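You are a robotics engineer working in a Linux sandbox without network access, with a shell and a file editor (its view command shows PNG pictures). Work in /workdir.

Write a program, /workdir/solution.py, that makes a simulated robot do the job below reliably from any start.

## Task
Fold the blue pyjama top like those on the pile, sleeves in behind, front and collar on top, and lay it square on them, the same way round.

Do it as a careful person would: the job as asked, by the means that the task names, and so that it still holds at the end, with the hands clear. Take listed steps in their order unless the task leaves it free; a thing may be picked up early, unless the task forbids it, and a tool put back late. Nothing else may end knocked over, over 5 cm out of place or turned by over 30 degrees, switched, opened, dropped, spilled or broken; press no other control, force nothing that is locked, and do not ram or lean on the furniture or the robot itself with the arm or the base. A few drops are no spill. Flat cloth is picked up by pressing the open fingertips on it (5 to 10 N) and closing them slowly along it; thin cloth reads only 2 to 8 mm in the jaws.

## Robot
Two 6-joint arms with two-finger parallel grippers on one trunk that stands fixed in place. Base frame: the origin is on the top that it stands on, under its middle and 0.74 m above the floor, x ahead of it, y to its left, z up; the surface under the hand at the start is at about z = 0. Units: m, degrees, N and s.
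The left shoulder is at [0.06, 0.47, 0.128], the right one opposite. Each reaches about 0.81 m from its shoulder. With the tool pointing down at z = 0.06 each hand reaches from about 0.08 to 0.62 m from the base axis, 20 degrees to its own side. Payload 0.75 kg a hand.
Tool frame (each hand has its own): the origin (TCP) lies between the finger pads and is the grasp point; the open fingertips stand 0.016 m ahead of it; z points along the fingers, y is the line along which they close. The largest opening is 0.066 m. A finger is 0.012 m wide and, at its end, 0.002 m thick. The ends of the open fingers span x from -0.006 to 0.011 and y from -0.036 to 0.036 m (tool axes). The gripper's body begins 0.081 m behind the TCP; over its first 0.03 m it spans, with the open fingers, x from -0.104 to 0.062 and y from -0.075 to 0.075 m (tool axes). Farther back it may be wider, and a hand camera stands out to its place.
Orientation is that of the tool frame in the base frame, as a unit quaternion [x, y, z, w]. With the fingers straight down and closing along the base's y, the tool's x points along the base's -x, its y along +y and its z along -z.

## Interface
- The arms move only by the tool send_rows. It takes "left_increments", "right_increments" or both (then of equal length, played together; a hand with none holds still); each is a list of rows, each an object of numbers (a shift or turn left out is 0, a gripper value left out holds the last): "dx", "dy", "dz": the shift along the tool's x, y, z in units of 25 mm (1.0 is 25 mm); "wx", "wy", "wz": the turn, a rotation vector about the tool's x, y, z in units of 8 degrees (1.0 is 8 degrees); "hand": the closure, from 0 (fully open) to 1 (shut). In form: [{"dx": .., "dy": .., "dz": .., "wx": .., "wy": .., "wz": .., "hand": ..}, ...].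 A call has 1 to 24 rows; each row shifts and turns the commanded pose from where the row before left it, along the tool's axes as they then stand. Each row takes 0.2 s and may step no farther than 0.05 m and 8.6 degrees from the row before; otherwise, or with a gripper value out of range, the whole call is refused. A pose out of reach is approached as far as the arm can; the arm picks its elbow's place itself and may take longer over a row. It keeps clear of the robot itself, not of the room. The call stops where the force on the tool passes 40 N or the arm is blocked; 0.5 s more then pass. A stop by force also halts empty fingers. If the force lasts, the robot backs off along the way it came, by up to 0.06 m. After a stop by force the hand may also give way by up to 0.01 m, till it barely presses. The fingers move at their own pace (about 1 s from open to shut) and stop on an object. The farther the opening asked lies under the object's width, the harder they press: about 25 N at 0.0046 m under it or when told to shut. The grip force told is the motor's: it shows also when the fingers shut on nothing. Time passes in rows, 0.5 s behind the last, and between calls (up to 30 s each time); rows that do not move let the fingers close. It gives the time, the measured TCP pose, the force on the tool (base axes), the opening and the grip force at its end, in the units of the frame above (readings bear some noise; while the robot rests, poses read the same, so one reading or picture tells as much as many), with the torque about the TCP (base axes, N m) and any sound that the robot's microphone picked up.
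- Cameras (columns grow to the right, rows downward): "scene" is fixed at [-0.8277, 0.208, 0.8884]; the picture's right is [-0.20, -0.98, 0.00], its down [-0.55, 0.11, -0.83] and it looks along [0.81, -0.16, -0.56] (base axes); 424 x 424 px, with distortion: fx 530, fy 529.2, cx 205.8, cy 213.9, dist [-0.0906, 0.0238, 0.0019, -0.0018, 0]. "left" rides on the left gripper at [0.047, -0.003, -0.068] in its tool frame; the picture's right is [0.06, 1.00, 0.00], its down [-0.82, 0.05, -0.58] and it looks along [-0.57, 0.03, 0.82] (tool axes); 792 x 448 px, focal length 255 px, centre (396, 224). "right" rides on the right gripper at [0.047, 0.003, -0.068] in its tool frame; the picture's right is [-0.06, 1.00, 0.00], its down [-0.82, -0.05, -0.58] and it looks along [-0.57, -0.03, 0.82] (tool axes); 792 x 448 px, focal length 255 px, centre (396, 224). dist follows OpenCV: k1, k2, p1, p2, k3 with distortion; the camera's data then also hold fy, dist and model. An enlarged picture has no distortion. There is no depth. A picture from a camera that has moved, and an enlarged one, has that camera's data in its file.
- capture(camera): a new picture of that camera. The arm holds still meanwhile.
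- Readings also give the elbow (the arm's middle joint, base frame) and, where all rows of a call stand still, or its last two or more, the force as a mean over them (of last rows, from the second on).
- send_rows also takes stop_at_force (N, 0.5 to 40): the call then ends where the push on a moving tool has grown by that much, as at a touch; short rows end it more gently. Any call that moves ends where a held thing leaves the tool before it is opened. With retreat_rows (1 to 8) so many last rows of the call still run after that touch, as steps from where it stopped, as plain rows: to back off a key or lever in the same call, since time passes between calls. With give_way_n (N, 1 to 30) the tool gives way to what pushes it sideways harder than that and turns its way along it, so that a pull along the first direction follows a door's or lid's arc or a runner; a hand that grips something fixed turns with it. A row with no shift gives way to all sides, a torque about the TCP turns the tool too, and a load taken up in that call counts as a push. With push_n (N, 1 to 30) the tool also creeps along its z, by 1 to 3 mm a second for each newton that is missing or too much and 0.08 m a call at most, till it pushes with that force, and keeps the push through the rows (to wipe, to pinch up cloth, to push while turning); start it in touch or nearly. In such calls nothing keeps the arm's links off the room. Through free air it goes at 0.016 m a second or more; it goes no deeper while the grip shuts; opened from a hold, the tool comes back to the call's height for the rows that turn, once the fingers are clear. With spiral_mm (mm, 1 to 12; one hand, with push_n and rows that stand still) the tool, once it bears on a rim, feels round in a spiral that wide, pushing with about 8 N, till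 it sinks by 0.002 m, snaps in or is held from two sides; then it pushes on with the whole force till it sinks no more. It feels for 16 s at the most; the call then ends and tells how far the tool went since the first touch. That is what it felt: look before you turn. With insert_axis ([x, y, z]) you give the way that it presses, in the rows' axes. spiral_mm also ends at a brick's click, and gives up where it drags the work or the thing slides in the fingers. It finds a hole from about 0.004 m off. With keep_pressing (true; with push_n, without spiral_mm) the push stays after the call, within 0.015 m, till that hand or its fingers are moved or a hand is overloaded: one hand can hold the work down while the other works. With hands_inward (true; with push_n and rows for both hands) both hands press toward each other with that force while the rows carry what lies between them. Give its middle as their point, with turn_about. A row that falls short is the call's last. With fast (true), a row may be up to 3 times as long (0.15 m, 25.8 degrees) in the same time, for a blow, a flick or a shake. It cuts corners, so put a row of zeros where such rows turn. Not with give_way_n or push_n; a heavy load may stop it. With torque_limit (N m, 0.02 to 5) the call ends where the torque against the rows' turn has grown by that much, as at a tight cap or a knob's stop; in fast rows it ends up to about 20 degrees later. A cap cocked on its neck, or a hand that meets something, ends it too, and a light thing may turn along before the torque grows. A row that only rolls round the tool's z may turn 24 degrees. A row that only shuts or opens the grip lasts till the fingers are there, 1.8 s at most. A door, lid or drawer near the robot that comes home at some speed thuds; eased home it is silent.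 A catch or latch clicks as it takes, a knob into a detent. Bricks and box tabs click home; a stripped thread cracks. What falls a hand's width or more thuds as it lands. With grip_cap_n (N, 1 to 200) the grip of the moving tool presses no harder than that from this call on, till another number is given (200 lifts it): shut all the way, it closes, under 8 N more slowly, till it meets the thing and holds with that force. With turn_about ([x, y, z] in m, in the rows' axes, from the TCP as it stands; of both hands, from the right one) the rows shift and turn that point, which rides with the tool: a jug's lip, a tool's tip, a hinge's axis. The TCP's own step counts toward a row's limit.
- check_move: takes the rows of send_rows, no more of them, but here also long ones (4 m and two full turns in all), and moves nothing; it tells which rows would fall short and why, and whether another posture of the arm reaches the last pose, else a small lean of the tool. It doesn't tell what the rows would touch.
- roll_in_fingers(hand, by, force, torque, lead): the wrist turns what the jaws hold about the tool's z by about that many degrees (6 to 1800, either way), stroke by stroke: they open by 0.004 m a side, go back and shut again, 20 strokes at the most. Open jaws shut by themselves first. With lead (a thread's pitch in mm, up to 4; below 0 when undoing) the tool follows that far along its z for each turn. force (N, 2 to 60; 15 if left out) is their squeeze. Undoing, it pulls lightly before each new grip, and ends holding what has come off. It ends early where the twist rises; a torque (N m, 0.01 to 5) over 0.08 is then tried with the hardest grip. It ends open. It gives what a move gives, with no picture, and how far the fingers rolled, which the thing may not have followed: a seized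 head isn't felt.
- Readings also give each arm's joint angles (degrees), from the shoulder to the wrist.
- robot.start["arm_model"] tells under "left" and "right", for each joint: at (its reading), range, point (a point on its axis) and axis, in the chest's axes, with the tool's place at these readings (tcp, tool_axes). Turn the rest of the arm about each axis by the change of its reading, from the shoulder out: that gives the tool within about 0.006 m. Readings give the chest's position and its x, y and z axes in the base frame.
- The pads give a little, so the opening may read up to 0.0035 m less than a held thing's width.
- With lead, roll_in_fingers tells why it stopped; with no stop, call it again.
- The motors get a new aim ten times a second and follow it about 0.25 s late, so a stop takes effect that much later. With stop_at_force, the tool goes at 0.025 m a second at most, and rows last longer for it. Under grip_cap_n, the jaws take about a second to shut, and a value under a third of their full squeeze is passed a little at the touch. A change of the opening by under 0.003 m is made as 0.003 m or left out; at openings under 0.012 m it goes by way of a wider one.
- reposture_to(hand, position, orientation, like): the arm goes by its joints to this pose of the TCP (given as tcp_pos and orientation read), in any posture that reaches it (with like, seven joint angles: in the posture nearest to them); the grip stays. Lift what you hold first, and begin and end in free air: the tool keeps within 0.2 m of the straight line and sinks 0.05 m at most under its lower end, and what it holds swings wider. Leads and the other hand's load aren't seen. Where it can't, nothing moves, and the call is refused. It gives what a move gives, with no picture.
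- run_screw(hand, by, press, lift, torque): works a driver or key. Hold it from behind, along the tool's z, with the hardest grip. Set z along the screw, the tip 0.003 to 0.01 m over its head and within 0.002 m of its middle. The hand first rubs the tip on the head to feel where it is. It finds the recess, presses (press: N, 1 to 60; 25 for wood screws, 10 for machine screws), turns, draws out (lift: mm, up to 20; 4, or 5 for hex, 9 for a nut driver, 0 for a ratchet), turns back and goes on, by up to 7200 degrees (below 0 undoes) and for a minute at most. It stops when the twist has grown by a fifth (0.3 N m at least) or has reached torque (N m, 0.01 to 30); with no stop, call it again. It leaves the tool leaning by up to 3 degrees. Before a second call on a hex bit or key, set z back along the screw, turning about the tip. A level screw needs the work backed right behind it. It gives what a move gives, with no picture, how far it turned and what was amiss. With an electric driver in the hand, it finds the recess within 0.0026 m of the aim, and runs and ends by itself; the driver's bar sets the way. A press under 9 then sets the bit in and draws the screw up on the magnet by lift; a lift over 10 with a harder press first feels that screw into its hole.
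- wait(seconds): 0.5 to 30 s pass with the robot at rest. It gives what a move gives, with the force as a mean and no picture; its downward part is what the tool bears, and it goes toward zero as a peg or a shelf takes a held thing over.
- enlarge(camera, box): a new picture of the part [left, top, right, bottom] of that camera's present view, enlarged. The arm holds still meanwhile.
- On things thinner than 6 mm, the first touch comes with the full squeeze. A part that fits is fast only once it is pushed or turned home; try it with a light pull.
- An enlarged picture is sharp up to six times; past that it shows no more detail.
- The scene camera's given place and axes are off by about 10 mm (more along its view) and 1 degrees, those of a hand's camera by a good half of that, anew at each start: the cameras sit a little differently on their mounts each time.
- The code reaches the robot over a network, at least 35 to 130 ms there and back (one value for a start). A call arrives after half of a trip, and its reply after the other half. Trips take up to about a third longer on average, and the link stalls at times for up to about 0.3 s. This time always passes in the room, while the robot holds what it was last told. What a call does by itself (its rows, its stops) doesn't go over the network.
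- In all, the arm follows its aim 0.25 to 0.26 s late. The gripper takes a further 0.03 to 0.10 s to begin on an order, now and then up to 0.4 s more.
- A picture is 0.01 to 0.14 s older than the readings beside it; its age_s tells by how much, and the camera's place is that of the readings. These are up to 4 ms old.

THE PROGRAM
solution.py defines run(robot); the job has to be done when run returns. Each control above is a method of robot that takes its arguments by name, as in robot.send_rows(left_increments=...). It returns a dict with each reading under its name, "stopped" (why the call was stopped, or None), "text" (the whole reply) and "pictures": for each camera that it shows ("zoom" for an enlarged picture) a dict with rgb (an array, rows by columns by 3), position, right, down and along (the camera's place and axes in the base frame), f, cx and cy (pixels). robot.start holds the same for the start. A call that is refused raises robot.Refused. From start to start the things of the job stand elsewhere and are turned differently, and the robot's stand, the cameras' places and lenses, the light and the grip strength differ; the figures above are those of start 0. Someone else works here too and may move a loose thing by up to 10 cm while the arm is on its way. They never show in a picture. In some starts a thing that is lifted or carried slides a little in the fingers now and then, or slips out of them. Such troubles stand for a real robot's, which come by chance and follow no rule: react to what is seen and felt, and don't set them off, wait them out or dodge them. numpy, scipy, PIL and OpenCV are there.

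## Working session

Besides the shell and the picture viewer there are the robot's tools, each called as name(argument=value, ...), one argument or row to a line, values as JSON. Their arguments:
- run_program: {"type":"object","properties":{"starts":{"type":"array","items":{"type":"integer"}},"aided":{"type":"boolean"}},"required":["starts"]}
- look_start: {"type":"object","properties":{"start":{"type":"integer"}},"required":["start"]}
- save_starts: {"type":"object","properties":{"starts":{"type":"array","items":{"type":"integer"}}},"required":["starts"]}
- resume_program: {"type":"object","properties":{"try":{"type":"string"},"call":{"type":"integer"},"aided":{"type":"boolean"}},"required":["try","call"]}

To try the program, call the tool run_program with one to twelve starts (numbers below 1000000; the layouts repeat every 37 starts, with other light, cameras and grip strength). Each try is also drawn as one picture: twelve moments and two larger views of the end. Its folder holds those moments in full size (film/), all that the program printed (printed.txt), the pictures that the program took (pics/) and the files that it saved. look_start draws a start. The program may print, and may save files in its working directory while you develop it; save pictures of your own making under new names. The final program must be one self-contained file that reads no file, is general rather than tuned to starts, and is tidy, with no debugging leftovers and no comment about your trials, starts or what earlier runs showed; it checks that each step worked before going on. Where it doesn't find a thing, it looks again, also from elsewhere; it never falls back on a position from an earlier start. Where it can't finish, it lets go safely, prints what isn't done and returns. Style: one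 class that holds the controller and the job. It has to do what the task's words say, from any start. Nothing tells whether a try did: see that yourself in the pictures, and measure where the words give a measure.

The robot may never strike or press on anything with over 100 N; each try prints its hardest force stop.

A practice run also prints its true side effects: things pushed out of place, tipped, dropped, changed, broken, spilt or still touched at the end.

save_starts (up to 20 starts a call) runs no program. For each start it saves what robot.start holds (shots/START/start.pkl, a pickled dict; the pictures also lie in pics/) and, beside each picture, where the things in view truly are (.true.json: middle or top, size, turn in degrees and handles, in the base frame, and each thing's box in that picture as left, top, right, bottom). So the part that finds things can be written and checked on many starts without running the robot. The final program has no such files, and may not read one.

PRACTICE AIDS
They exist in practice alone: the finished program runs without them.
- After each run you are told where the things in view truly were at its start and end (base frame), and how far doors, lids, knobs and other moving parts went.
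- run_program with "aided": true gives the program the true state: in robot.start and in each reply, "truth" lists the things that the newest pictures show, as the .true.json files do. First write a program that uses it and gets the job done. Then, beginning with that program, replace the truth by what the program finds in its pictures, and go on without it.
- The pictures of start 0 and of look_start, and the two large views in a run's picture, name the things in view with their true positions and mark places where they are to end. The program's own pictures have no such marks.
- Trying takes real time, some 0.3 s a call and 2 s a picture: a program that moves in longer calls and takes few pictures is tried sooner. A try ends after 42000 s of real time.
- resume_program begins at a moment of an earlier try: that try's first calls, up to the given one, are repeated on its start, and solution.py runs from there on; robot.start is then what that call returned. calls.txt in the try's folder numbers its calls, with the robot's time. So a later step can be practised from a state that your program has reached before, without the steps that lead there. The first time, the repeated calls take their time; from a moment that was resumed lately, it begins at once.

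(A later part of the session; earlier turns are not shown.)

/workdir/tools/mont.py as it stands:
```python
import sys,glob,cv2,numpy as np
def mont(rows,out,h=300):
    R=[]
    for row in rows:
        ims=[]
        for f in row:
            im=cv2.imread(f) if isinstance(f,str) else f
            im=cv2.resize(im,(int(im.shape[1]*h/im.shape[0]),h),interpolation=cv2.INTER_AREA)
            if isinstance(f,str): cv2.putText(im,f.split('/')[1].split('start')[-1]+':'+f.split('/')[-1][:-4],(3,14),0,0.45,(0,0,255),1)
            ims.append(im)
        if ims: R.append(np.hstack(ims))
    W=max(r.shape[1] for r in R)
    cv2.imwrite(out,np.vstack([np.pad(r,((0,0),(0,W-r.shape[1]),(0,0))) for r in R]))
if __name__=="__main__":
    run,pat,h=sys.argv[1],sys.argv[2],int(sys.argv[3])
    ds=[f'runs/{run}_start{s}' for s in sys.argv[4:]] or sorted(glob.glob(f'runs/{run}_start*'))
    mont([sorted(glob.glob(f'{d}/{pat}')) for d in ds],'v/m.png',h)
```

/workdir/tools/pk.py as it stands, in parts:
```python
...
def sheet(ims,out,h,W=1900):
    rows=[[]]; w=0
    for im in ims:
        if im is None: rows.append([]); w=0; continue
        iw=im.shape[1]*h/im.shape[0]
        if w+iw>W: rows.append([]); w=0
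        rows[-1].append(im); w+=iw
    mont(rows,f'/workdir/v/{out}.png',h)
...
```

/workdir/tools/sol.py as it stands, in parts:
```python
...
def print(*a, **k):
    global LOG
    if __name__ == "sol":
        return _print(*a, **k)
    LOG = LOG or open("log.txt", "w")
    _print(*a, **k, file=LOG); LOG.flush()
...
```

View /workdir/v/a.png

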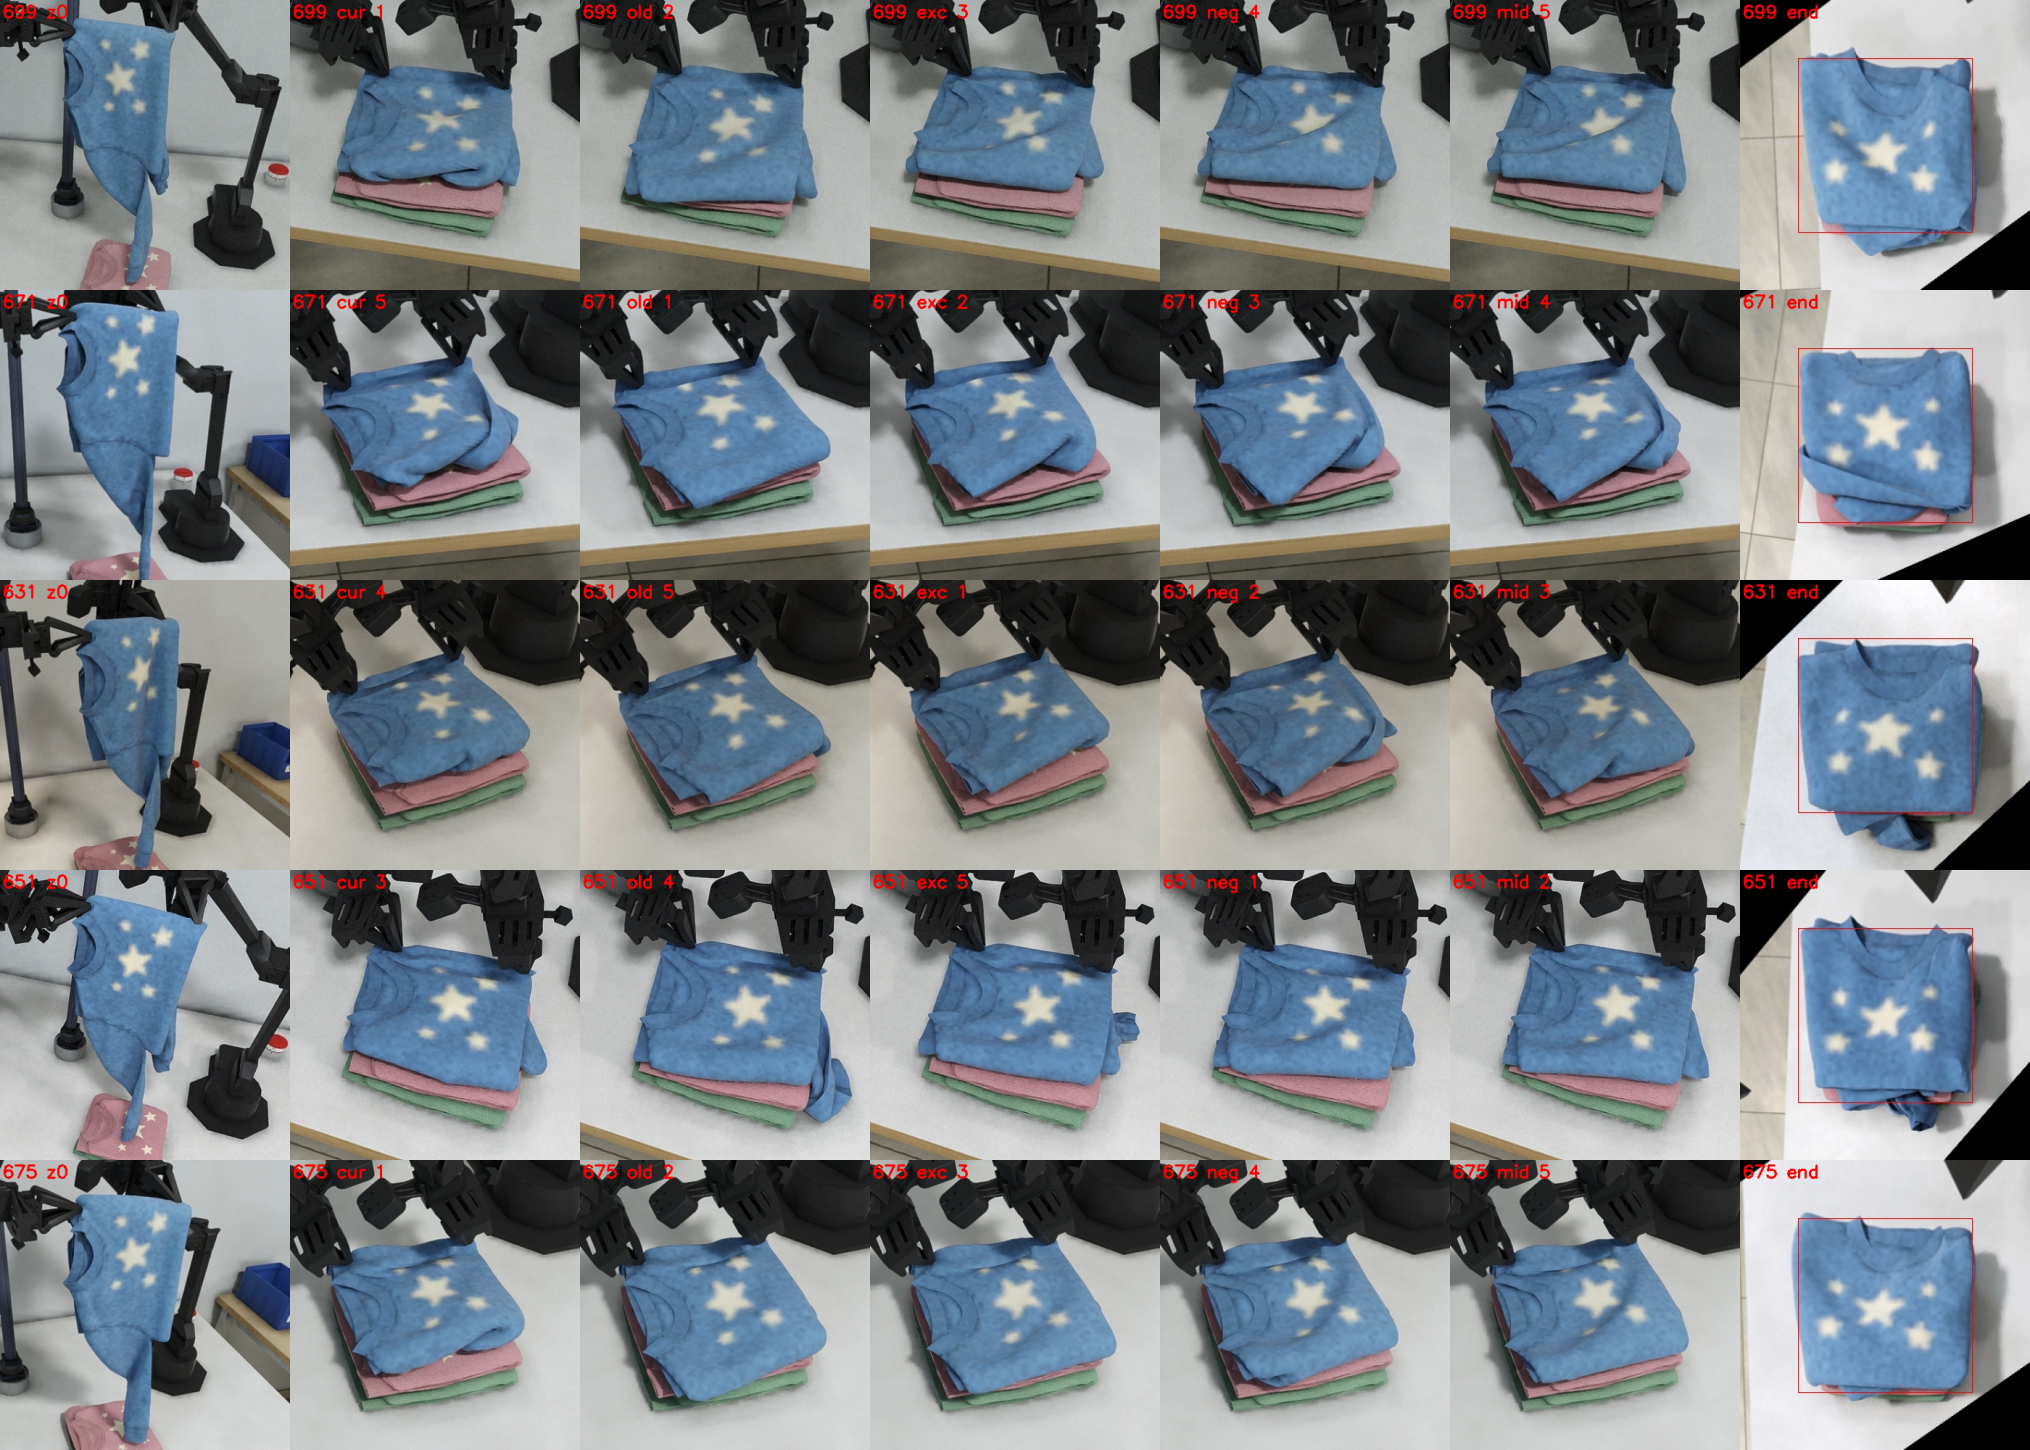

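View /workdir/v/b.png

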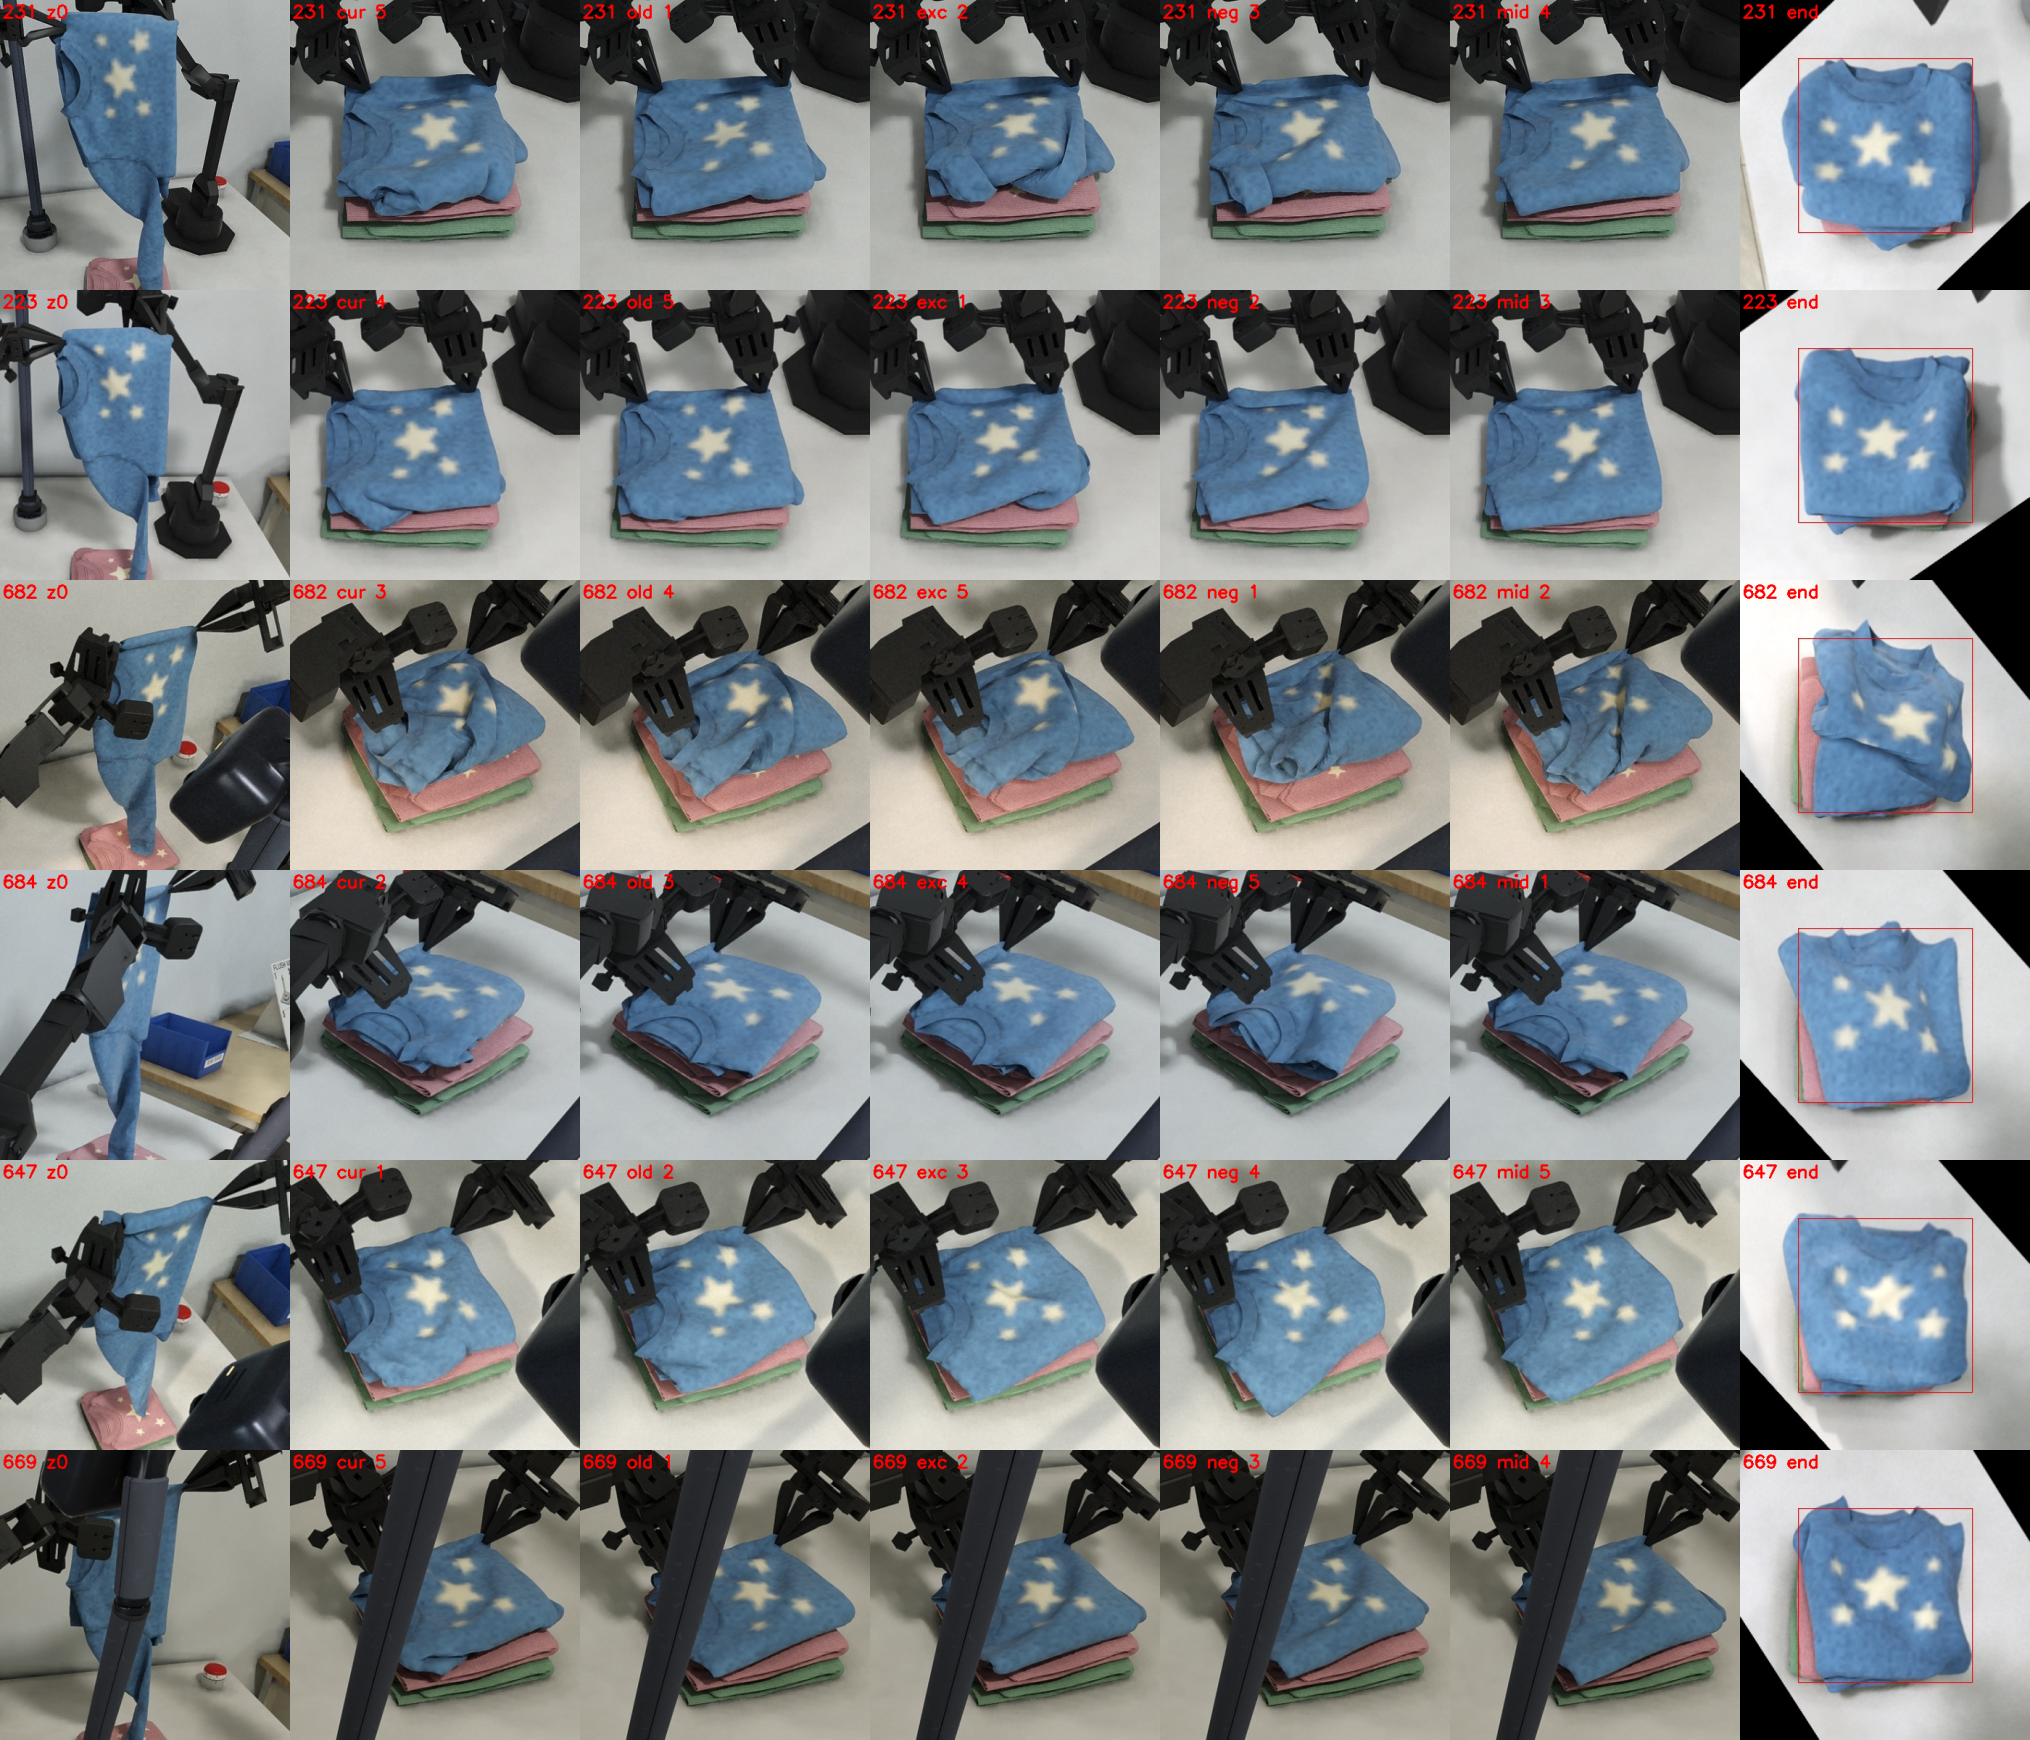

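```bash
cd /workdir && python - <<'E'
import glob,re,ast,numpy as np
for d in sorted(glob.glob('runs/04[357]_*')+glob.glob('runs/028_*'),key=lambda d:(int(d.split('start')[1])%37 in (0,3,6,10,12,16,18,19,23,24,34,35),d)):
    L=open(d+'/log.txt').read().split('\n'); i=[k for k,l in enumerate(L) if l.startswith('[z0]')]
    if not i: continue
    m=re.match(r'.*hands (.*) cuffs/shoulders/neck (.*) z (.*)',L[i[0]+2])
    if not m: continue
    h,c,z=[np.array(ast.literal_eval(x)) for x in m.groups()]; o=h[h[:,1].argmin()]; n=h[h[:,1].argmax()]
    near=int(np.argmax(z[:2])); sh=2+int(np.argmax(z[2:4]))
    print(d[5:].replace('_start',' '),'B' if int(d.split('start')[1])%37 in (0,3,6,10,12,16,18,19,23,24,34,35) else 'A','outer',o,'inner-o',n-o,'near cuff',c[near]-o,z[near],'far cuff',c[1-near]-o,z[1-near],'near sh',c[sh]-o,z[sh],'far sh',c[5-sh]-o,z[5-sh])
E
grep -v "carry\|truth" runs/047_start662/log.txt | grep -n "TOP\|press #\|stretch\|Error\|stopped\|force" | cut -c1-170 | head -40
```

```text
028 223 A outer [ 28 -29] inner-o [-16 146] near cuff [-37 -35] 286 far cuff [-98 -29] 79 near sh [ -3 114] 558 far sh [-40 117] 344
028 231 A outer [ 24 -26] inner-o [-14 146] near cuff [-31 -29] 261 far cuff [-90 -25] 68 near sh [ -2 125] 550 far sh [-25 130] 341
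028 255 A outer [ 34 -29] inner-o [-13 149] near cuff [28  0] 284 far cuff [-80  35] 79 near sh [  6 115] 554 far sh [-32 118] 343
043 631 A outer [  9 -19] inner-o [ -7 149] near cuff [-31 -36] 272 far cuff [-102   -7] 76 near sh [ 17 109] 530 far sh [-23  98] 335
043 640 A outer [ 24 -22] inner-o [-12 145] near cuff [-33 -44] 277 far cuff [-78  16] 81 near sh [ 11 117] 561 far sh [-31 114] 350
043 642 A outer [ 17 -24] inner-o [-10 154] near cuff [-47 -20] 282 far cuff [-83  30] 79 near sh [ 14 130] 544 far sh [-30 128] 355
043 651 A outer [ 19 -27] inner-o [-16 149] near cuff [20 38] 281 far cuff [-62  -3] 74 near sh [-11 117] 542 far sh [-38 118] 343
043 654 A outer [ 25 -29] inner-o [-13 149] near cuff [-24  -7] 263 far cuff [-90  -2] 66 near sh [  6 127] 543 far sh [-35 118] 339
043 662 A outer [ 27 -30] inner-o [ -7 151] near cuff [-30 -15] 298 far cuff [-95  38] 77 near sh [ 12 133] 555 far sh [-37 137] 350
045 667 A outer [ 21 -49] inner-o [-12 185] near cuff [  4 -19] 256 far cuff [-71  43] 60 near sh [  2 157] 546 far sh [-48 158] 332
045 668 A outer [  8 -23] inner-o [ -9 163] near cuff [26 30] 278 far cuff [-86  -8] 76 near sh [ 13 125] 541 far sh [-16 116] 339
045 671 A outer [ 21 -32] inner-o [-18 160] near cuff [ 41 -10] 267 far cuff [-90  15] 77 near sh [ -7 137] 540 far sh [-33 127] 341
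045 675 A outer [ 23 -32] inner-o [-15 169] near cuff [-59 -26] 271 far cuff [-105   26] 70 near sh [ -7 121] 531 far sh [-31 120] 351
045 699 A outer [ 30 -34] inner-o [-11 171] near cuff [34 19] 268 far cuff [-69 -30] 69 near sh [ -2 134] 531 far sh [-34 143] 344
047 223 A outer [ 30 -40] inner-o [-15 166] near cuff [-46 -28] 274 far cuff [-110   -8] 85 near sh [ -6 125] 534 far sh [-51 116] 351
047 231 A outer [ 23 -39] inner-o [-10 167] near cuff [ 20 -22] 274 far cuff [-78 -31] 69 near sh [  6 143] 542 far sh [-33 124] 333
047 631 A outer [ 14 -34] inner-o [-14 153] near cuff [-10 -59] 265 far cuff [-72  18] 71 near sh [ 10 117] 533 far sh [-25  93] 328
047 651 A outer [ 20 -38] inner-o [-14 174] near cuff [  2 -24] 252 far cuff [-75  31] 60 near sh [  0 141] 539 far sh [-27 157] 343
047 671 A outer [ 18 -35] inner-o [-11 161] near cuff [ 29 -16] 265 far cuff [-86  16] 76 near sh [ -8 133] 543 far sh [-27 139] 349
047 675 A outer [ 22 -37] inner-o [-14 171] near cuff [  1 -21] 263 far cuff [-101   -8] 71 near sh [  5 150] 547 far sh [-34 135] 339
047 699 A outer [ 29 -42] inner-o [-11 174] near cuff [ 13 -20] 266 far cuff [-97  30] 71 near sh [  4 143] 541 far sh [-40 139] 342
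028 225 B outer [ -3 -32] inner-o [ -6 155] near cuff [ 29 -17] 279 far cuff [-17  55] 56 near sh [ 22 123] 574 far sh [  8 146] 327
028 228 B outer [ -1 -29] inner-o [  0 144] near cuff [ 32 -18] 279 far cuff [-59  83] 56 near sh [  7 115] 563 far sh [-27 134] 313
028 232 B outer [ -9 -29] inner-o [ -6 154] near cuff [ 37 -32] 279 far cuff [-46  56] 56 near sh [ 26 134] 567 far sh [ 23 153] 331
028 238 B outer [ -7 -28] inner-o [ -3 152] near cuff [ 21 -15] 291 far cuff [-61  54] 56 near sh [ 12 116] 571 far sh [ -7 132] 323
028 240 B outer [ -7 -29] inner-o [-10 156] near cuff [ 61 -19] 281 far cuff [-57  39] 56 near sh [ 21 133] 576 far sh [  5 156] 333
028 241 B outer [ -3 -27] inner-o [ -8 156] near cuff [ 42 -12] 275 far cuff [-46  70] 56 near sh [ 13 131] 579 far sh [  9 153] 330
028 246 B outer [ -1 -27] inner-o [-11 148] near cuff [ 29 -33] 277 far cuff [-37  46] 57 near sh [ 18 125] 565 far sh [  7 139] 327
028 256 B outer [ -1 -36] inner-o [-10 157] near cuff [ 19 -10] 287 far cuff [-49  60] 55 near sh [  8 137] 577 far sh [  8 163] 334
043 629 B outer [  2 -35] inner-o [  0 157] near cuff [13 -8] 277 far cuff [-52  34] 56 near sh [ 19 134] 566 far sh [ 12 150] 331
043 639 B outer [ -5 -33] inner-o [ -5 160] near cuff [ 23 -18] 278 far cuff [-48  59] 56 near sh [ 33 137] 566 far sh [ 28 169] 337
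043 641 B outer [ -2 -30] inner-o [ -7 162] near cuff [25 -9] 277 far cuff [-51  53] 56 near sh [ 19 141] 574 far sh [ 17 161] 328
043 647 B outer [  0 -30] inner-o [ -7 158] near cuff [12 -7] 277 far cuff [-51  40] 55 near sh [ 18 131] 554 far sh [ 12 159] 336
043 653 B outer [  4 -33] inner-o [-12 160] near cuff [19  1] 274 far cuff [-50  45] 56 near sh [ 24 133] 556 far sh [ 12 161] 343
043 664 B outer [ -1 -37] inner-o [ -3 155] near cuff [ 30 -17] 284 far cuff [-36 -18] 56 near sh [ 20 132] 577 far sh [ 14 143] 327
045 669 B outer [  2 -36] inner-o [ -8 173] near cuff [21 -5] 278 far cuff [-59  53] 56 near sh [ 20 148] 561 far sh [  8 158] 324
045 672 B outer [  5 -44] inner-o [ -6 186] near cuff [53 -7] 271 far cuff [-70  17] 57 near sh [  8 151] 566 far sh [-16  93] 296
045 676 B outer [ -9 -34] inner-o [ -1 169] near cuff [ 26 -15] 272 far cuff [-15  76] 56 near sh [ 30 149] 561 far sh [ 21 156] 326
045 682 B outer [  2 -42] inner-o [-10 173] near cuff [26 -7] 281 far cuff [-40  11] 57 near sh [ 20 152] 571 far sh [  2 163] 335
045 684 B outer [ -1 -43] inner-o [ -8 182] near cuff [18 15] 292 far cuff [-55  20] 56 near sh [ 20 155] 563 far sh [  5 159] 331
045 685 B outer [ -4 -37] inner-o [  0 186] near cuff [ 21 -12] 273 far cuff [-51  47] 56 near sh [ 18 146] 541 far sh [-19 159] 333
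047 647 B outer [ -3 -45] inner-o [-11 185] near cuff [ 19 -19] 299 far cuff [ 4 -5] 59 near sh [ 22 157] 559 far sh [ -1 175] 339
047 669 B outer [  1 -50] inner-o [ -8 186] near cuff [21 -3] 285 far cuff [-51  65] 56 near sh [ 29 156] 555 far sh [ 12 162] 321
047 682 B outer [  1 -53] inner-o [-13 174] near cuff [87  6] 273 far cuff [-57  22] 56 near sh [  8 150] 542 far sh [-10 171] 335
047 684 B outer [ -3 -42] inner-o [-10 176] near cuff [ 16 -14] 282 far cuff [-53  55] 55 near sh [ 18 153] 560 far sh [ 14 154] 329
18:   #176 send_rows ['push_n']: stopped in row 7 (left hand): the held thing left the tool; the commanded pose is now the measured one
19:      press #176 66 {'left': 16.6, 'right': 16.1}
21:[stretch True] #183 t=207.8 wall=741 | l [0.32  0.233 0.423] e[0. 1. 3.] F[4.5, -4.7, 5.6] g4.3 | r [ 0.322 -0.459  0.417] e[ 2.  3. -3.] F[1.7, 1.4, 0.0] g3.6
23:TOP {'origin': [0.348, -0.16], 'axes': [[-0.998, 0.055], [-0.055, -0.998]], 'length': 0.218, 'star': 0.069}
24:      press #199 31 {'left': 3.4, 'right': 3.4}
27:TOP {'origin': [0.313, -0.153], 'axes': [[-0.992, 0.126], [-0.126, -0.992]], 'length': 0.198, 'star': 0.076}
29:      press #222 66 {'left': 2.2, 'right': 5.5}
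31:[stretch True] #228 t=276.5 wall=1615 | l [0.318 0.234 0.422] e[-2.  2.  2.] F[3.3, -5.4, 4.2] g2.2 | r [ 0.318 -0.463  0.427] e[-2. -1.  7.] F[3.1, 3.3, 1.6] g2.9
33:TOP None
35:      press #252 66 {'left': 4.6, 'right': 0.0}
36:      press #256 66 {'right': 0.0}
39:TOP None
41:      press #278 66 {'left': 3.8, 'right': 0.0}
42:   #279 send_rows []: stopped in row 1 (right hand): the force on the tool passed its limit at 49 N (the readings are from after the stop); the commanded pose is now t
43:      press #282 66 {'right': 1.9}
45:[stretch True] #288 t=358.5 wall=2550 | l [0.317 0.235 0.433] e[-3.  3. 13.] F[4.0, -3.6, 5.5] g3.6 | r [ 0.322 -0.462  0.422] e[ 2. -0.  2.] F[2.2, 1.3, 2.4] g1.4
47:TOP None
49:      press #312 66 {'left': 4.3, 'right': 7.4}
51:[stretch True] #318 t=404.1 wall=3108 | l [0.317 0.231 0.423] e[-3. -1.  3.] F[4.2, -6.9, 4.7] g4.3 | r [ 0.321 -0.461  0.425] e[1. 1. 5.] F[2.1, 3.3, 0.8] g4.8
53:TOP None
55:      press #342 66 {'left': 6.7, 'right': 6.5}
57:[stretch True] #348 t=450.7 wall=3460 | l [0.321 0.234 0.425] e[1. 2. 5.] F[2.9, -5.3, 5.5] g6.2 | r [ 0.321 -0.465  0.427] e[ 1. -3.  7.] F[-0.2, 1.8, -2.2] g3.4
60:TOP None
62:   #372 send_rows ['push_n']: stopped in row 6 (right hand): the held thing left the tool; the commanded pose is now the measured one
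63:      press #372 66 {'left': 32.6, 'right': 30.2}
65:[stretch True] #379 t=491.6 wall=3707 | l [0.321 0.228 0.419] e[ 1. -4. -1.] F[4.2, -11.8, 4.7] g7.9 | r [ 0.318 -0.453  0.42 ] e[-2.  9. -0.] F[3.0, 8.2, 2.6] g3.8
68:TOP None
76:    raise RuntimeError("the blue top does not come to lie flat")
77:RuntimeError: the blue top does not come to lie flat
```

```bash
cd /workdir && python - <<'E'
import sys,glob,cv2; sys.path.insert(0,'tools')
from pk import sheet
ims=[]
for r,s,n in (('047',662,9),('045',667,6)):
  for f in sorted(glob.glob(f'runs/{r}_start{s}/s*_[LA].jpg'))[:n]:
    im=cv2.imread(f)[40:320,140:600].copy(); cv2.putText(im,f"{s} {f[-9:-4]}",(3,20),0,.7,(0,0,255),2); ims.append(im)
sheet(ims,'a',290,1930)
E
```

```text
(no output)
```

View /workdir/v/a.png

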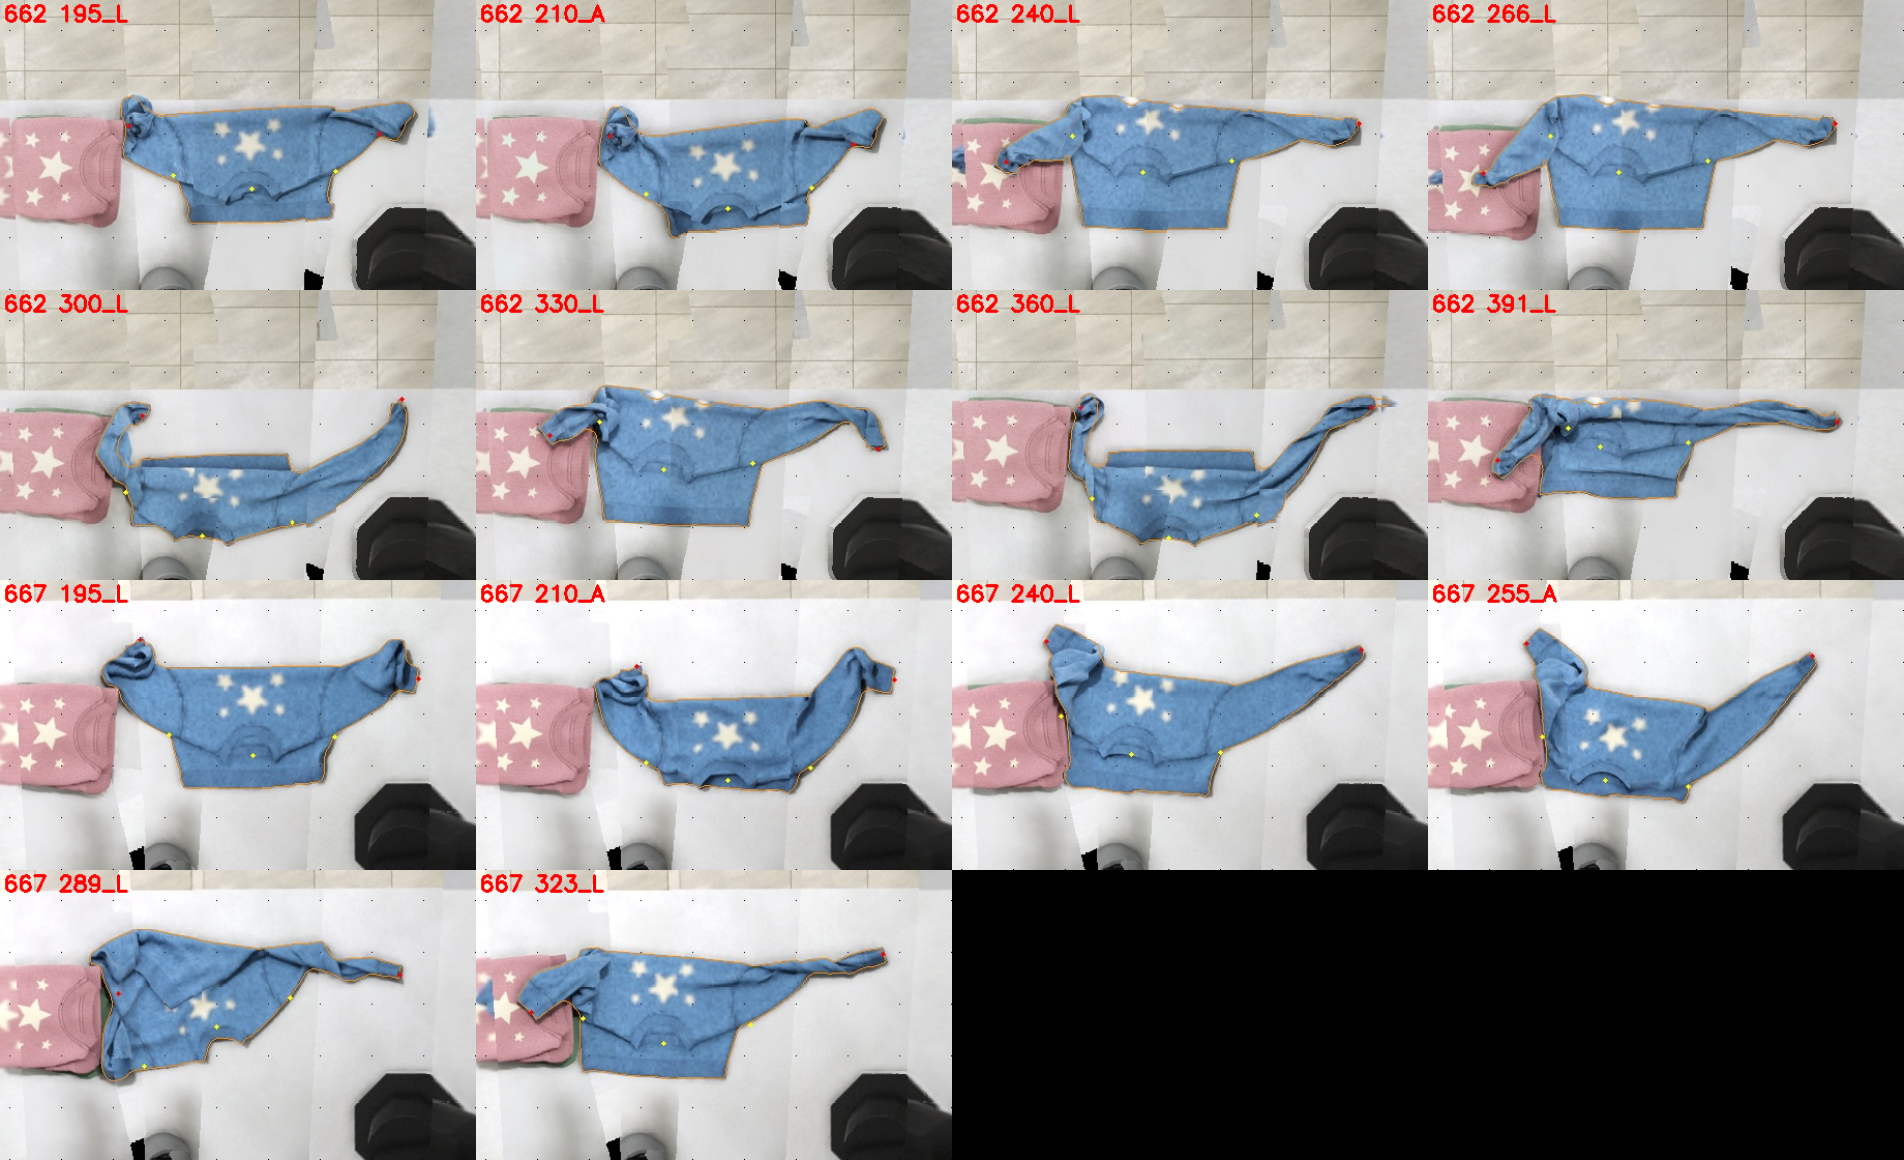

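```bash
cd /workdir && python - <<'E'
import glob,re,ast,numpy as np
rows=[]
for d in sorted(glob.glob('runs/02[2-8]_*')+glob.glob('runs/04[2357]_*')):
    try: L=open(d+'/log.txt').read().split('\n')
    except: continue
    prev=None; pr=[]
    for l in L:
        m=re.match(r"\s+press #\d+ (\d+) (.*)",l)
        if m: pr.append((int(m[1]),ast.literal_eval(m[2])))
        if l.startswith('TOP'):
            t=ast.literal_eval(l[4:]) 
            if prev and pr and all(p[0]<40 for p in pr): rows.append((d[5:].replace('_start',' '),prev,t,pr))
            prev=t; pr=[]
import collections
st=collections.defaultdict(list)
for d,a,b,pr in rows:
    s0=a['length']+a['star']; s1=b['length']+b['star'] if b else 0
    hem=lambda t:(np.array(t['origin'])+t['length']*np.array(t['axes'])[:,0])@np.array(a['axes'])[:,0]
    dh=hem(b)-hem(a) if b else 9
    bad=s1<s0-0.007 or dh>0.008
    st[pr[0][0]].append((bad,len(pr)))
    if bad or len(pr)>1: print(d,'sum %.3f %.3f'%(s0,s1),'g %.3f %.3f'%(a['length']-a['star'],b['length']-b['star'] if b else 0),'hem %.3f'%dh,'BAD' if bad else '',[(o,list(g.values())) for o,g in pr])
for o,v in st.items(): print(o,len(v),'bad',sum(b for b,n in v),'retries',sum(n>1 for b,n in v))
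E
```

```text
022 225 sum 0.292 0.290 g 0.172 0.114 hem 0.000  [(31, [0.0, 2.9]), (34, [6.2])]
022 226 sum 0.298 0.290 g 0.174 0.110 hem 0.004 BAD [(31, [4.6, 4.9])]
022 227 sum 0.297 0.288 g 0.171 0.108 hem 0.002 BAD [(31, [3.5, 4.1])]
022 233 sum 0.299 0.291 g 0.173 0.109 hem 0.002 BAD [(31, [4.8, 4.0])]
022 238 sum 0.298 0.285 g 0.174 0.107 hem -0.002 BAD [(31, [6.7, 3.2])]
022 255 sum 0.269 0.280 g 0.155 0.116 hem 0.012 BAD [(31, [3.1, 3.2])]
024 223 sum 0.300 0.292 g 0.172 0.108 hem 0.002 BAD [(31, [3.1, 2.9])]
024 225 sum 0.293 0.281 g 0.171 0.115 hem -0.002 BAD [(31, [0.0, 2.4]), (34, [2.4])]
024 255 sum 0.270 0.293 g 0.158 0.111 hem 0.012 BAD [(31, [4.5, 0.0]), (34, [0.4]), (38, [1.8])]
024 262 sum 0.294 0.289 g 0.174 0.111 hem 0.000  [(31, [0.0, 2.9]), (34, [2.2])]
024 263 sum 0.295 0.286 g 0.173 0.106 hem 0.002 BAD [(31, [3.5, 3.8])]
025 225 sum 0.291 0.287 g 0.169 0.109 hem 0.002  [(31, [0.0, 2.4]), (34, [1.9])]
025 226 sum 0.298 0.295 g 0.174 0.113 hem 0.004  [(31, [3.0, 0.8]), (34, [6.7])]
025 238 sum 0.294 0.284 g 0.170 0.108 hem -0.000 BAD [(31, [4.8, 3.0])]
025 240 sum 0.292 0.284 g 0.168 0.116 hem 0.002 BAD [(31, [0.0, 3.5]), (34, [2.0])]
025 255 sum 0.296 0.290 g 0.168 0.110 hem 0.010 BAD [(31, [6.9, 3.5])]
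025 263 sum 0.292 0.286 g 0.172 0.114 hem 0.008 BAD [(31, [3.5, 3.8])]
027 225 sum 0.298 0.285 g 0.174 0.107 hem -0.002 BAD [(31, [3.1, 1.9])]
027 226 sum 0.298 0.289 g 0.174 0.107 hem 0.006 BAD [(36, [4.1, 3.8])]
027 232 sum 0.298 0.290 g 0.174 0.110 hem 0.004 BAD [(36, [3.2, 4.0])]
027 240 sum 0.293 0.000 g 0.171 0.000 hem 9.000 BAD [(36, [3.2, 4.9])]
027 246 sum 0.299 0.289 g 0.173 0.111 hem 0.002 BAD [(31, [3.5, 4.7])]
027 269 sum 0.294 0.285 g 0.174 0.107 hem 0.000 BAD [(31, [5.4, 6.4])]
028 228 sum 0.283 0.268 g 0.177 0.124 hem 0.006 BAD [(32, [3.4, 5.9])]
028 232 sum 0.298 0.289 g 0.174 0.107 hem 0.002 BAD [(32, [7.1, 3.6])]
028 238 sum 0.293 0.277 g 0.171 0.107 hem 0.006 BAD [(32, [4.8, 5.6])]
028 240 sum 0.293 0.285 g 0.167 0.107 hem 0.004 BAD [(32, [7.8, 6.7])]
028 241 sum 0.296 0.284 g 0.172 0.100 hem 0.002 BAD [(32, [3.6, 5.5])]
028 246 sum 0.297 0.285 g 0.175 0.107 hem 0.000 BAD [(32, [4.7, 3.2])]
028 256 sum 0.297 0.288 g 0.171 0.104 hem 0.004 BAD [(32, [4.6, 4.2])]
028 257 sum 0.295 0.000 g 0.173 0.000 hem 9.000 BAD [(32, [2.2, 3.5]), (35, [3.5])]
043 629 sum 0.295 0.286 g 0.173 0.102 hem 0.000 BAD [(31, [6.9, 3.9])]
043 631 sum 0.293 0.285 g 0.175 0.107 hem 0.002 BAD [(31, [3.6, 6.5])]
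043 639 sum 0.299 0.291 g 0.173 0.109 hem 0.002 BAD [(31, [2.3, 4.0])]
043 641 sum 0.294 0.284 g 0.174 0.104 hem -0.000 BAD [(31, [15.8, 15.8])]
043 654 sum 0.294 0.252 g 0.170 0.108 hem 0.002 BAD [(31, [3.9, 2.3])]
043 662 sum 0.295 0.285 g 0.173 0.107 hem 0.004 BAD [(31, [3.1, 3.6])]
043 664 sum 0.296 0.288 g 0.172 0.108 hem 0.000 BAD [(31, [2.3, 3.6])]
045 667 sum 0.293 0.000 g 0.171 0.000 hem 9.000 BAD [(31, [4.2, 6.9])]
045 667 sum 0.284 0.000 g 0.176 0.000 hem 9.000 BAD [(31, [5.1, 3.6])]
045 670 sum 0.291 0.279 g 0.165 0.109 hem 0.006 BAD [(31, [3.2, 8.3])]
045 671 sum 0.297 0.290 g 0.167 0.110 hem 0.002  [(31, [15.7, 15.1]), (31, [5.5])]
045 672 sum 0.283 0.283 g 0.145 0.113 hem 0.014 BAD [(31, [5.3, 6.6])]
045 676 sum 0.297 0.288 g 0.175 0.108 hem 0.002 BAD [(31, [3.8, 3.5])]
045 682 sum 0.295 0.286 g 0.173 0.110 hem 0.002 BAD [(31, [3.0, 2.2])]
047 223 sum 0.294 0.286 g 0.174 0.110 hem 0.000 BAD [(31, [2.7, 7.6])]
047 231 sum 0.296 0.288 g 0.172 0.112 hem 0.006 BAD [(31, [3.4, 6.4])]
047 662 sum 0.287 0.274 g 0.149 0.122 hem 0.014 BAD [(31, [3.4, 3.4])]
047 669 sum 0.294 0.286 g 0.174 0.106 hem 0.002 BAD [(31, [6.5, 3.1])]
047 671 sum 0.298 0.290 g 0.170 0.110 hem 0.004 BAD [(31, [6.4, 2.9])]
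047 675 sum 0.297 0.287 g 0.171 0.109 hem 0.006 BAD [(31, [4.9, 4.0])]
047 682 sum 0.296 0.280 g 0.172 0.120 hem 0.018 BAD [(31, [4.8, 6.3])]
047 684 sum 0.297 0.289 g 0.175 0.107 hem -0.000 BAD [(31, [0.0, 5.5]), (31, [2.1])]
047 699 sum 0.288 0.290 g 0.152 0.118 hem 0.010 BAD [(31, [2.7, 2.3])]
31 84 bad 38 retries 9
36 6 bad 3 retries 0
32 12 bad 8 retries 1
```

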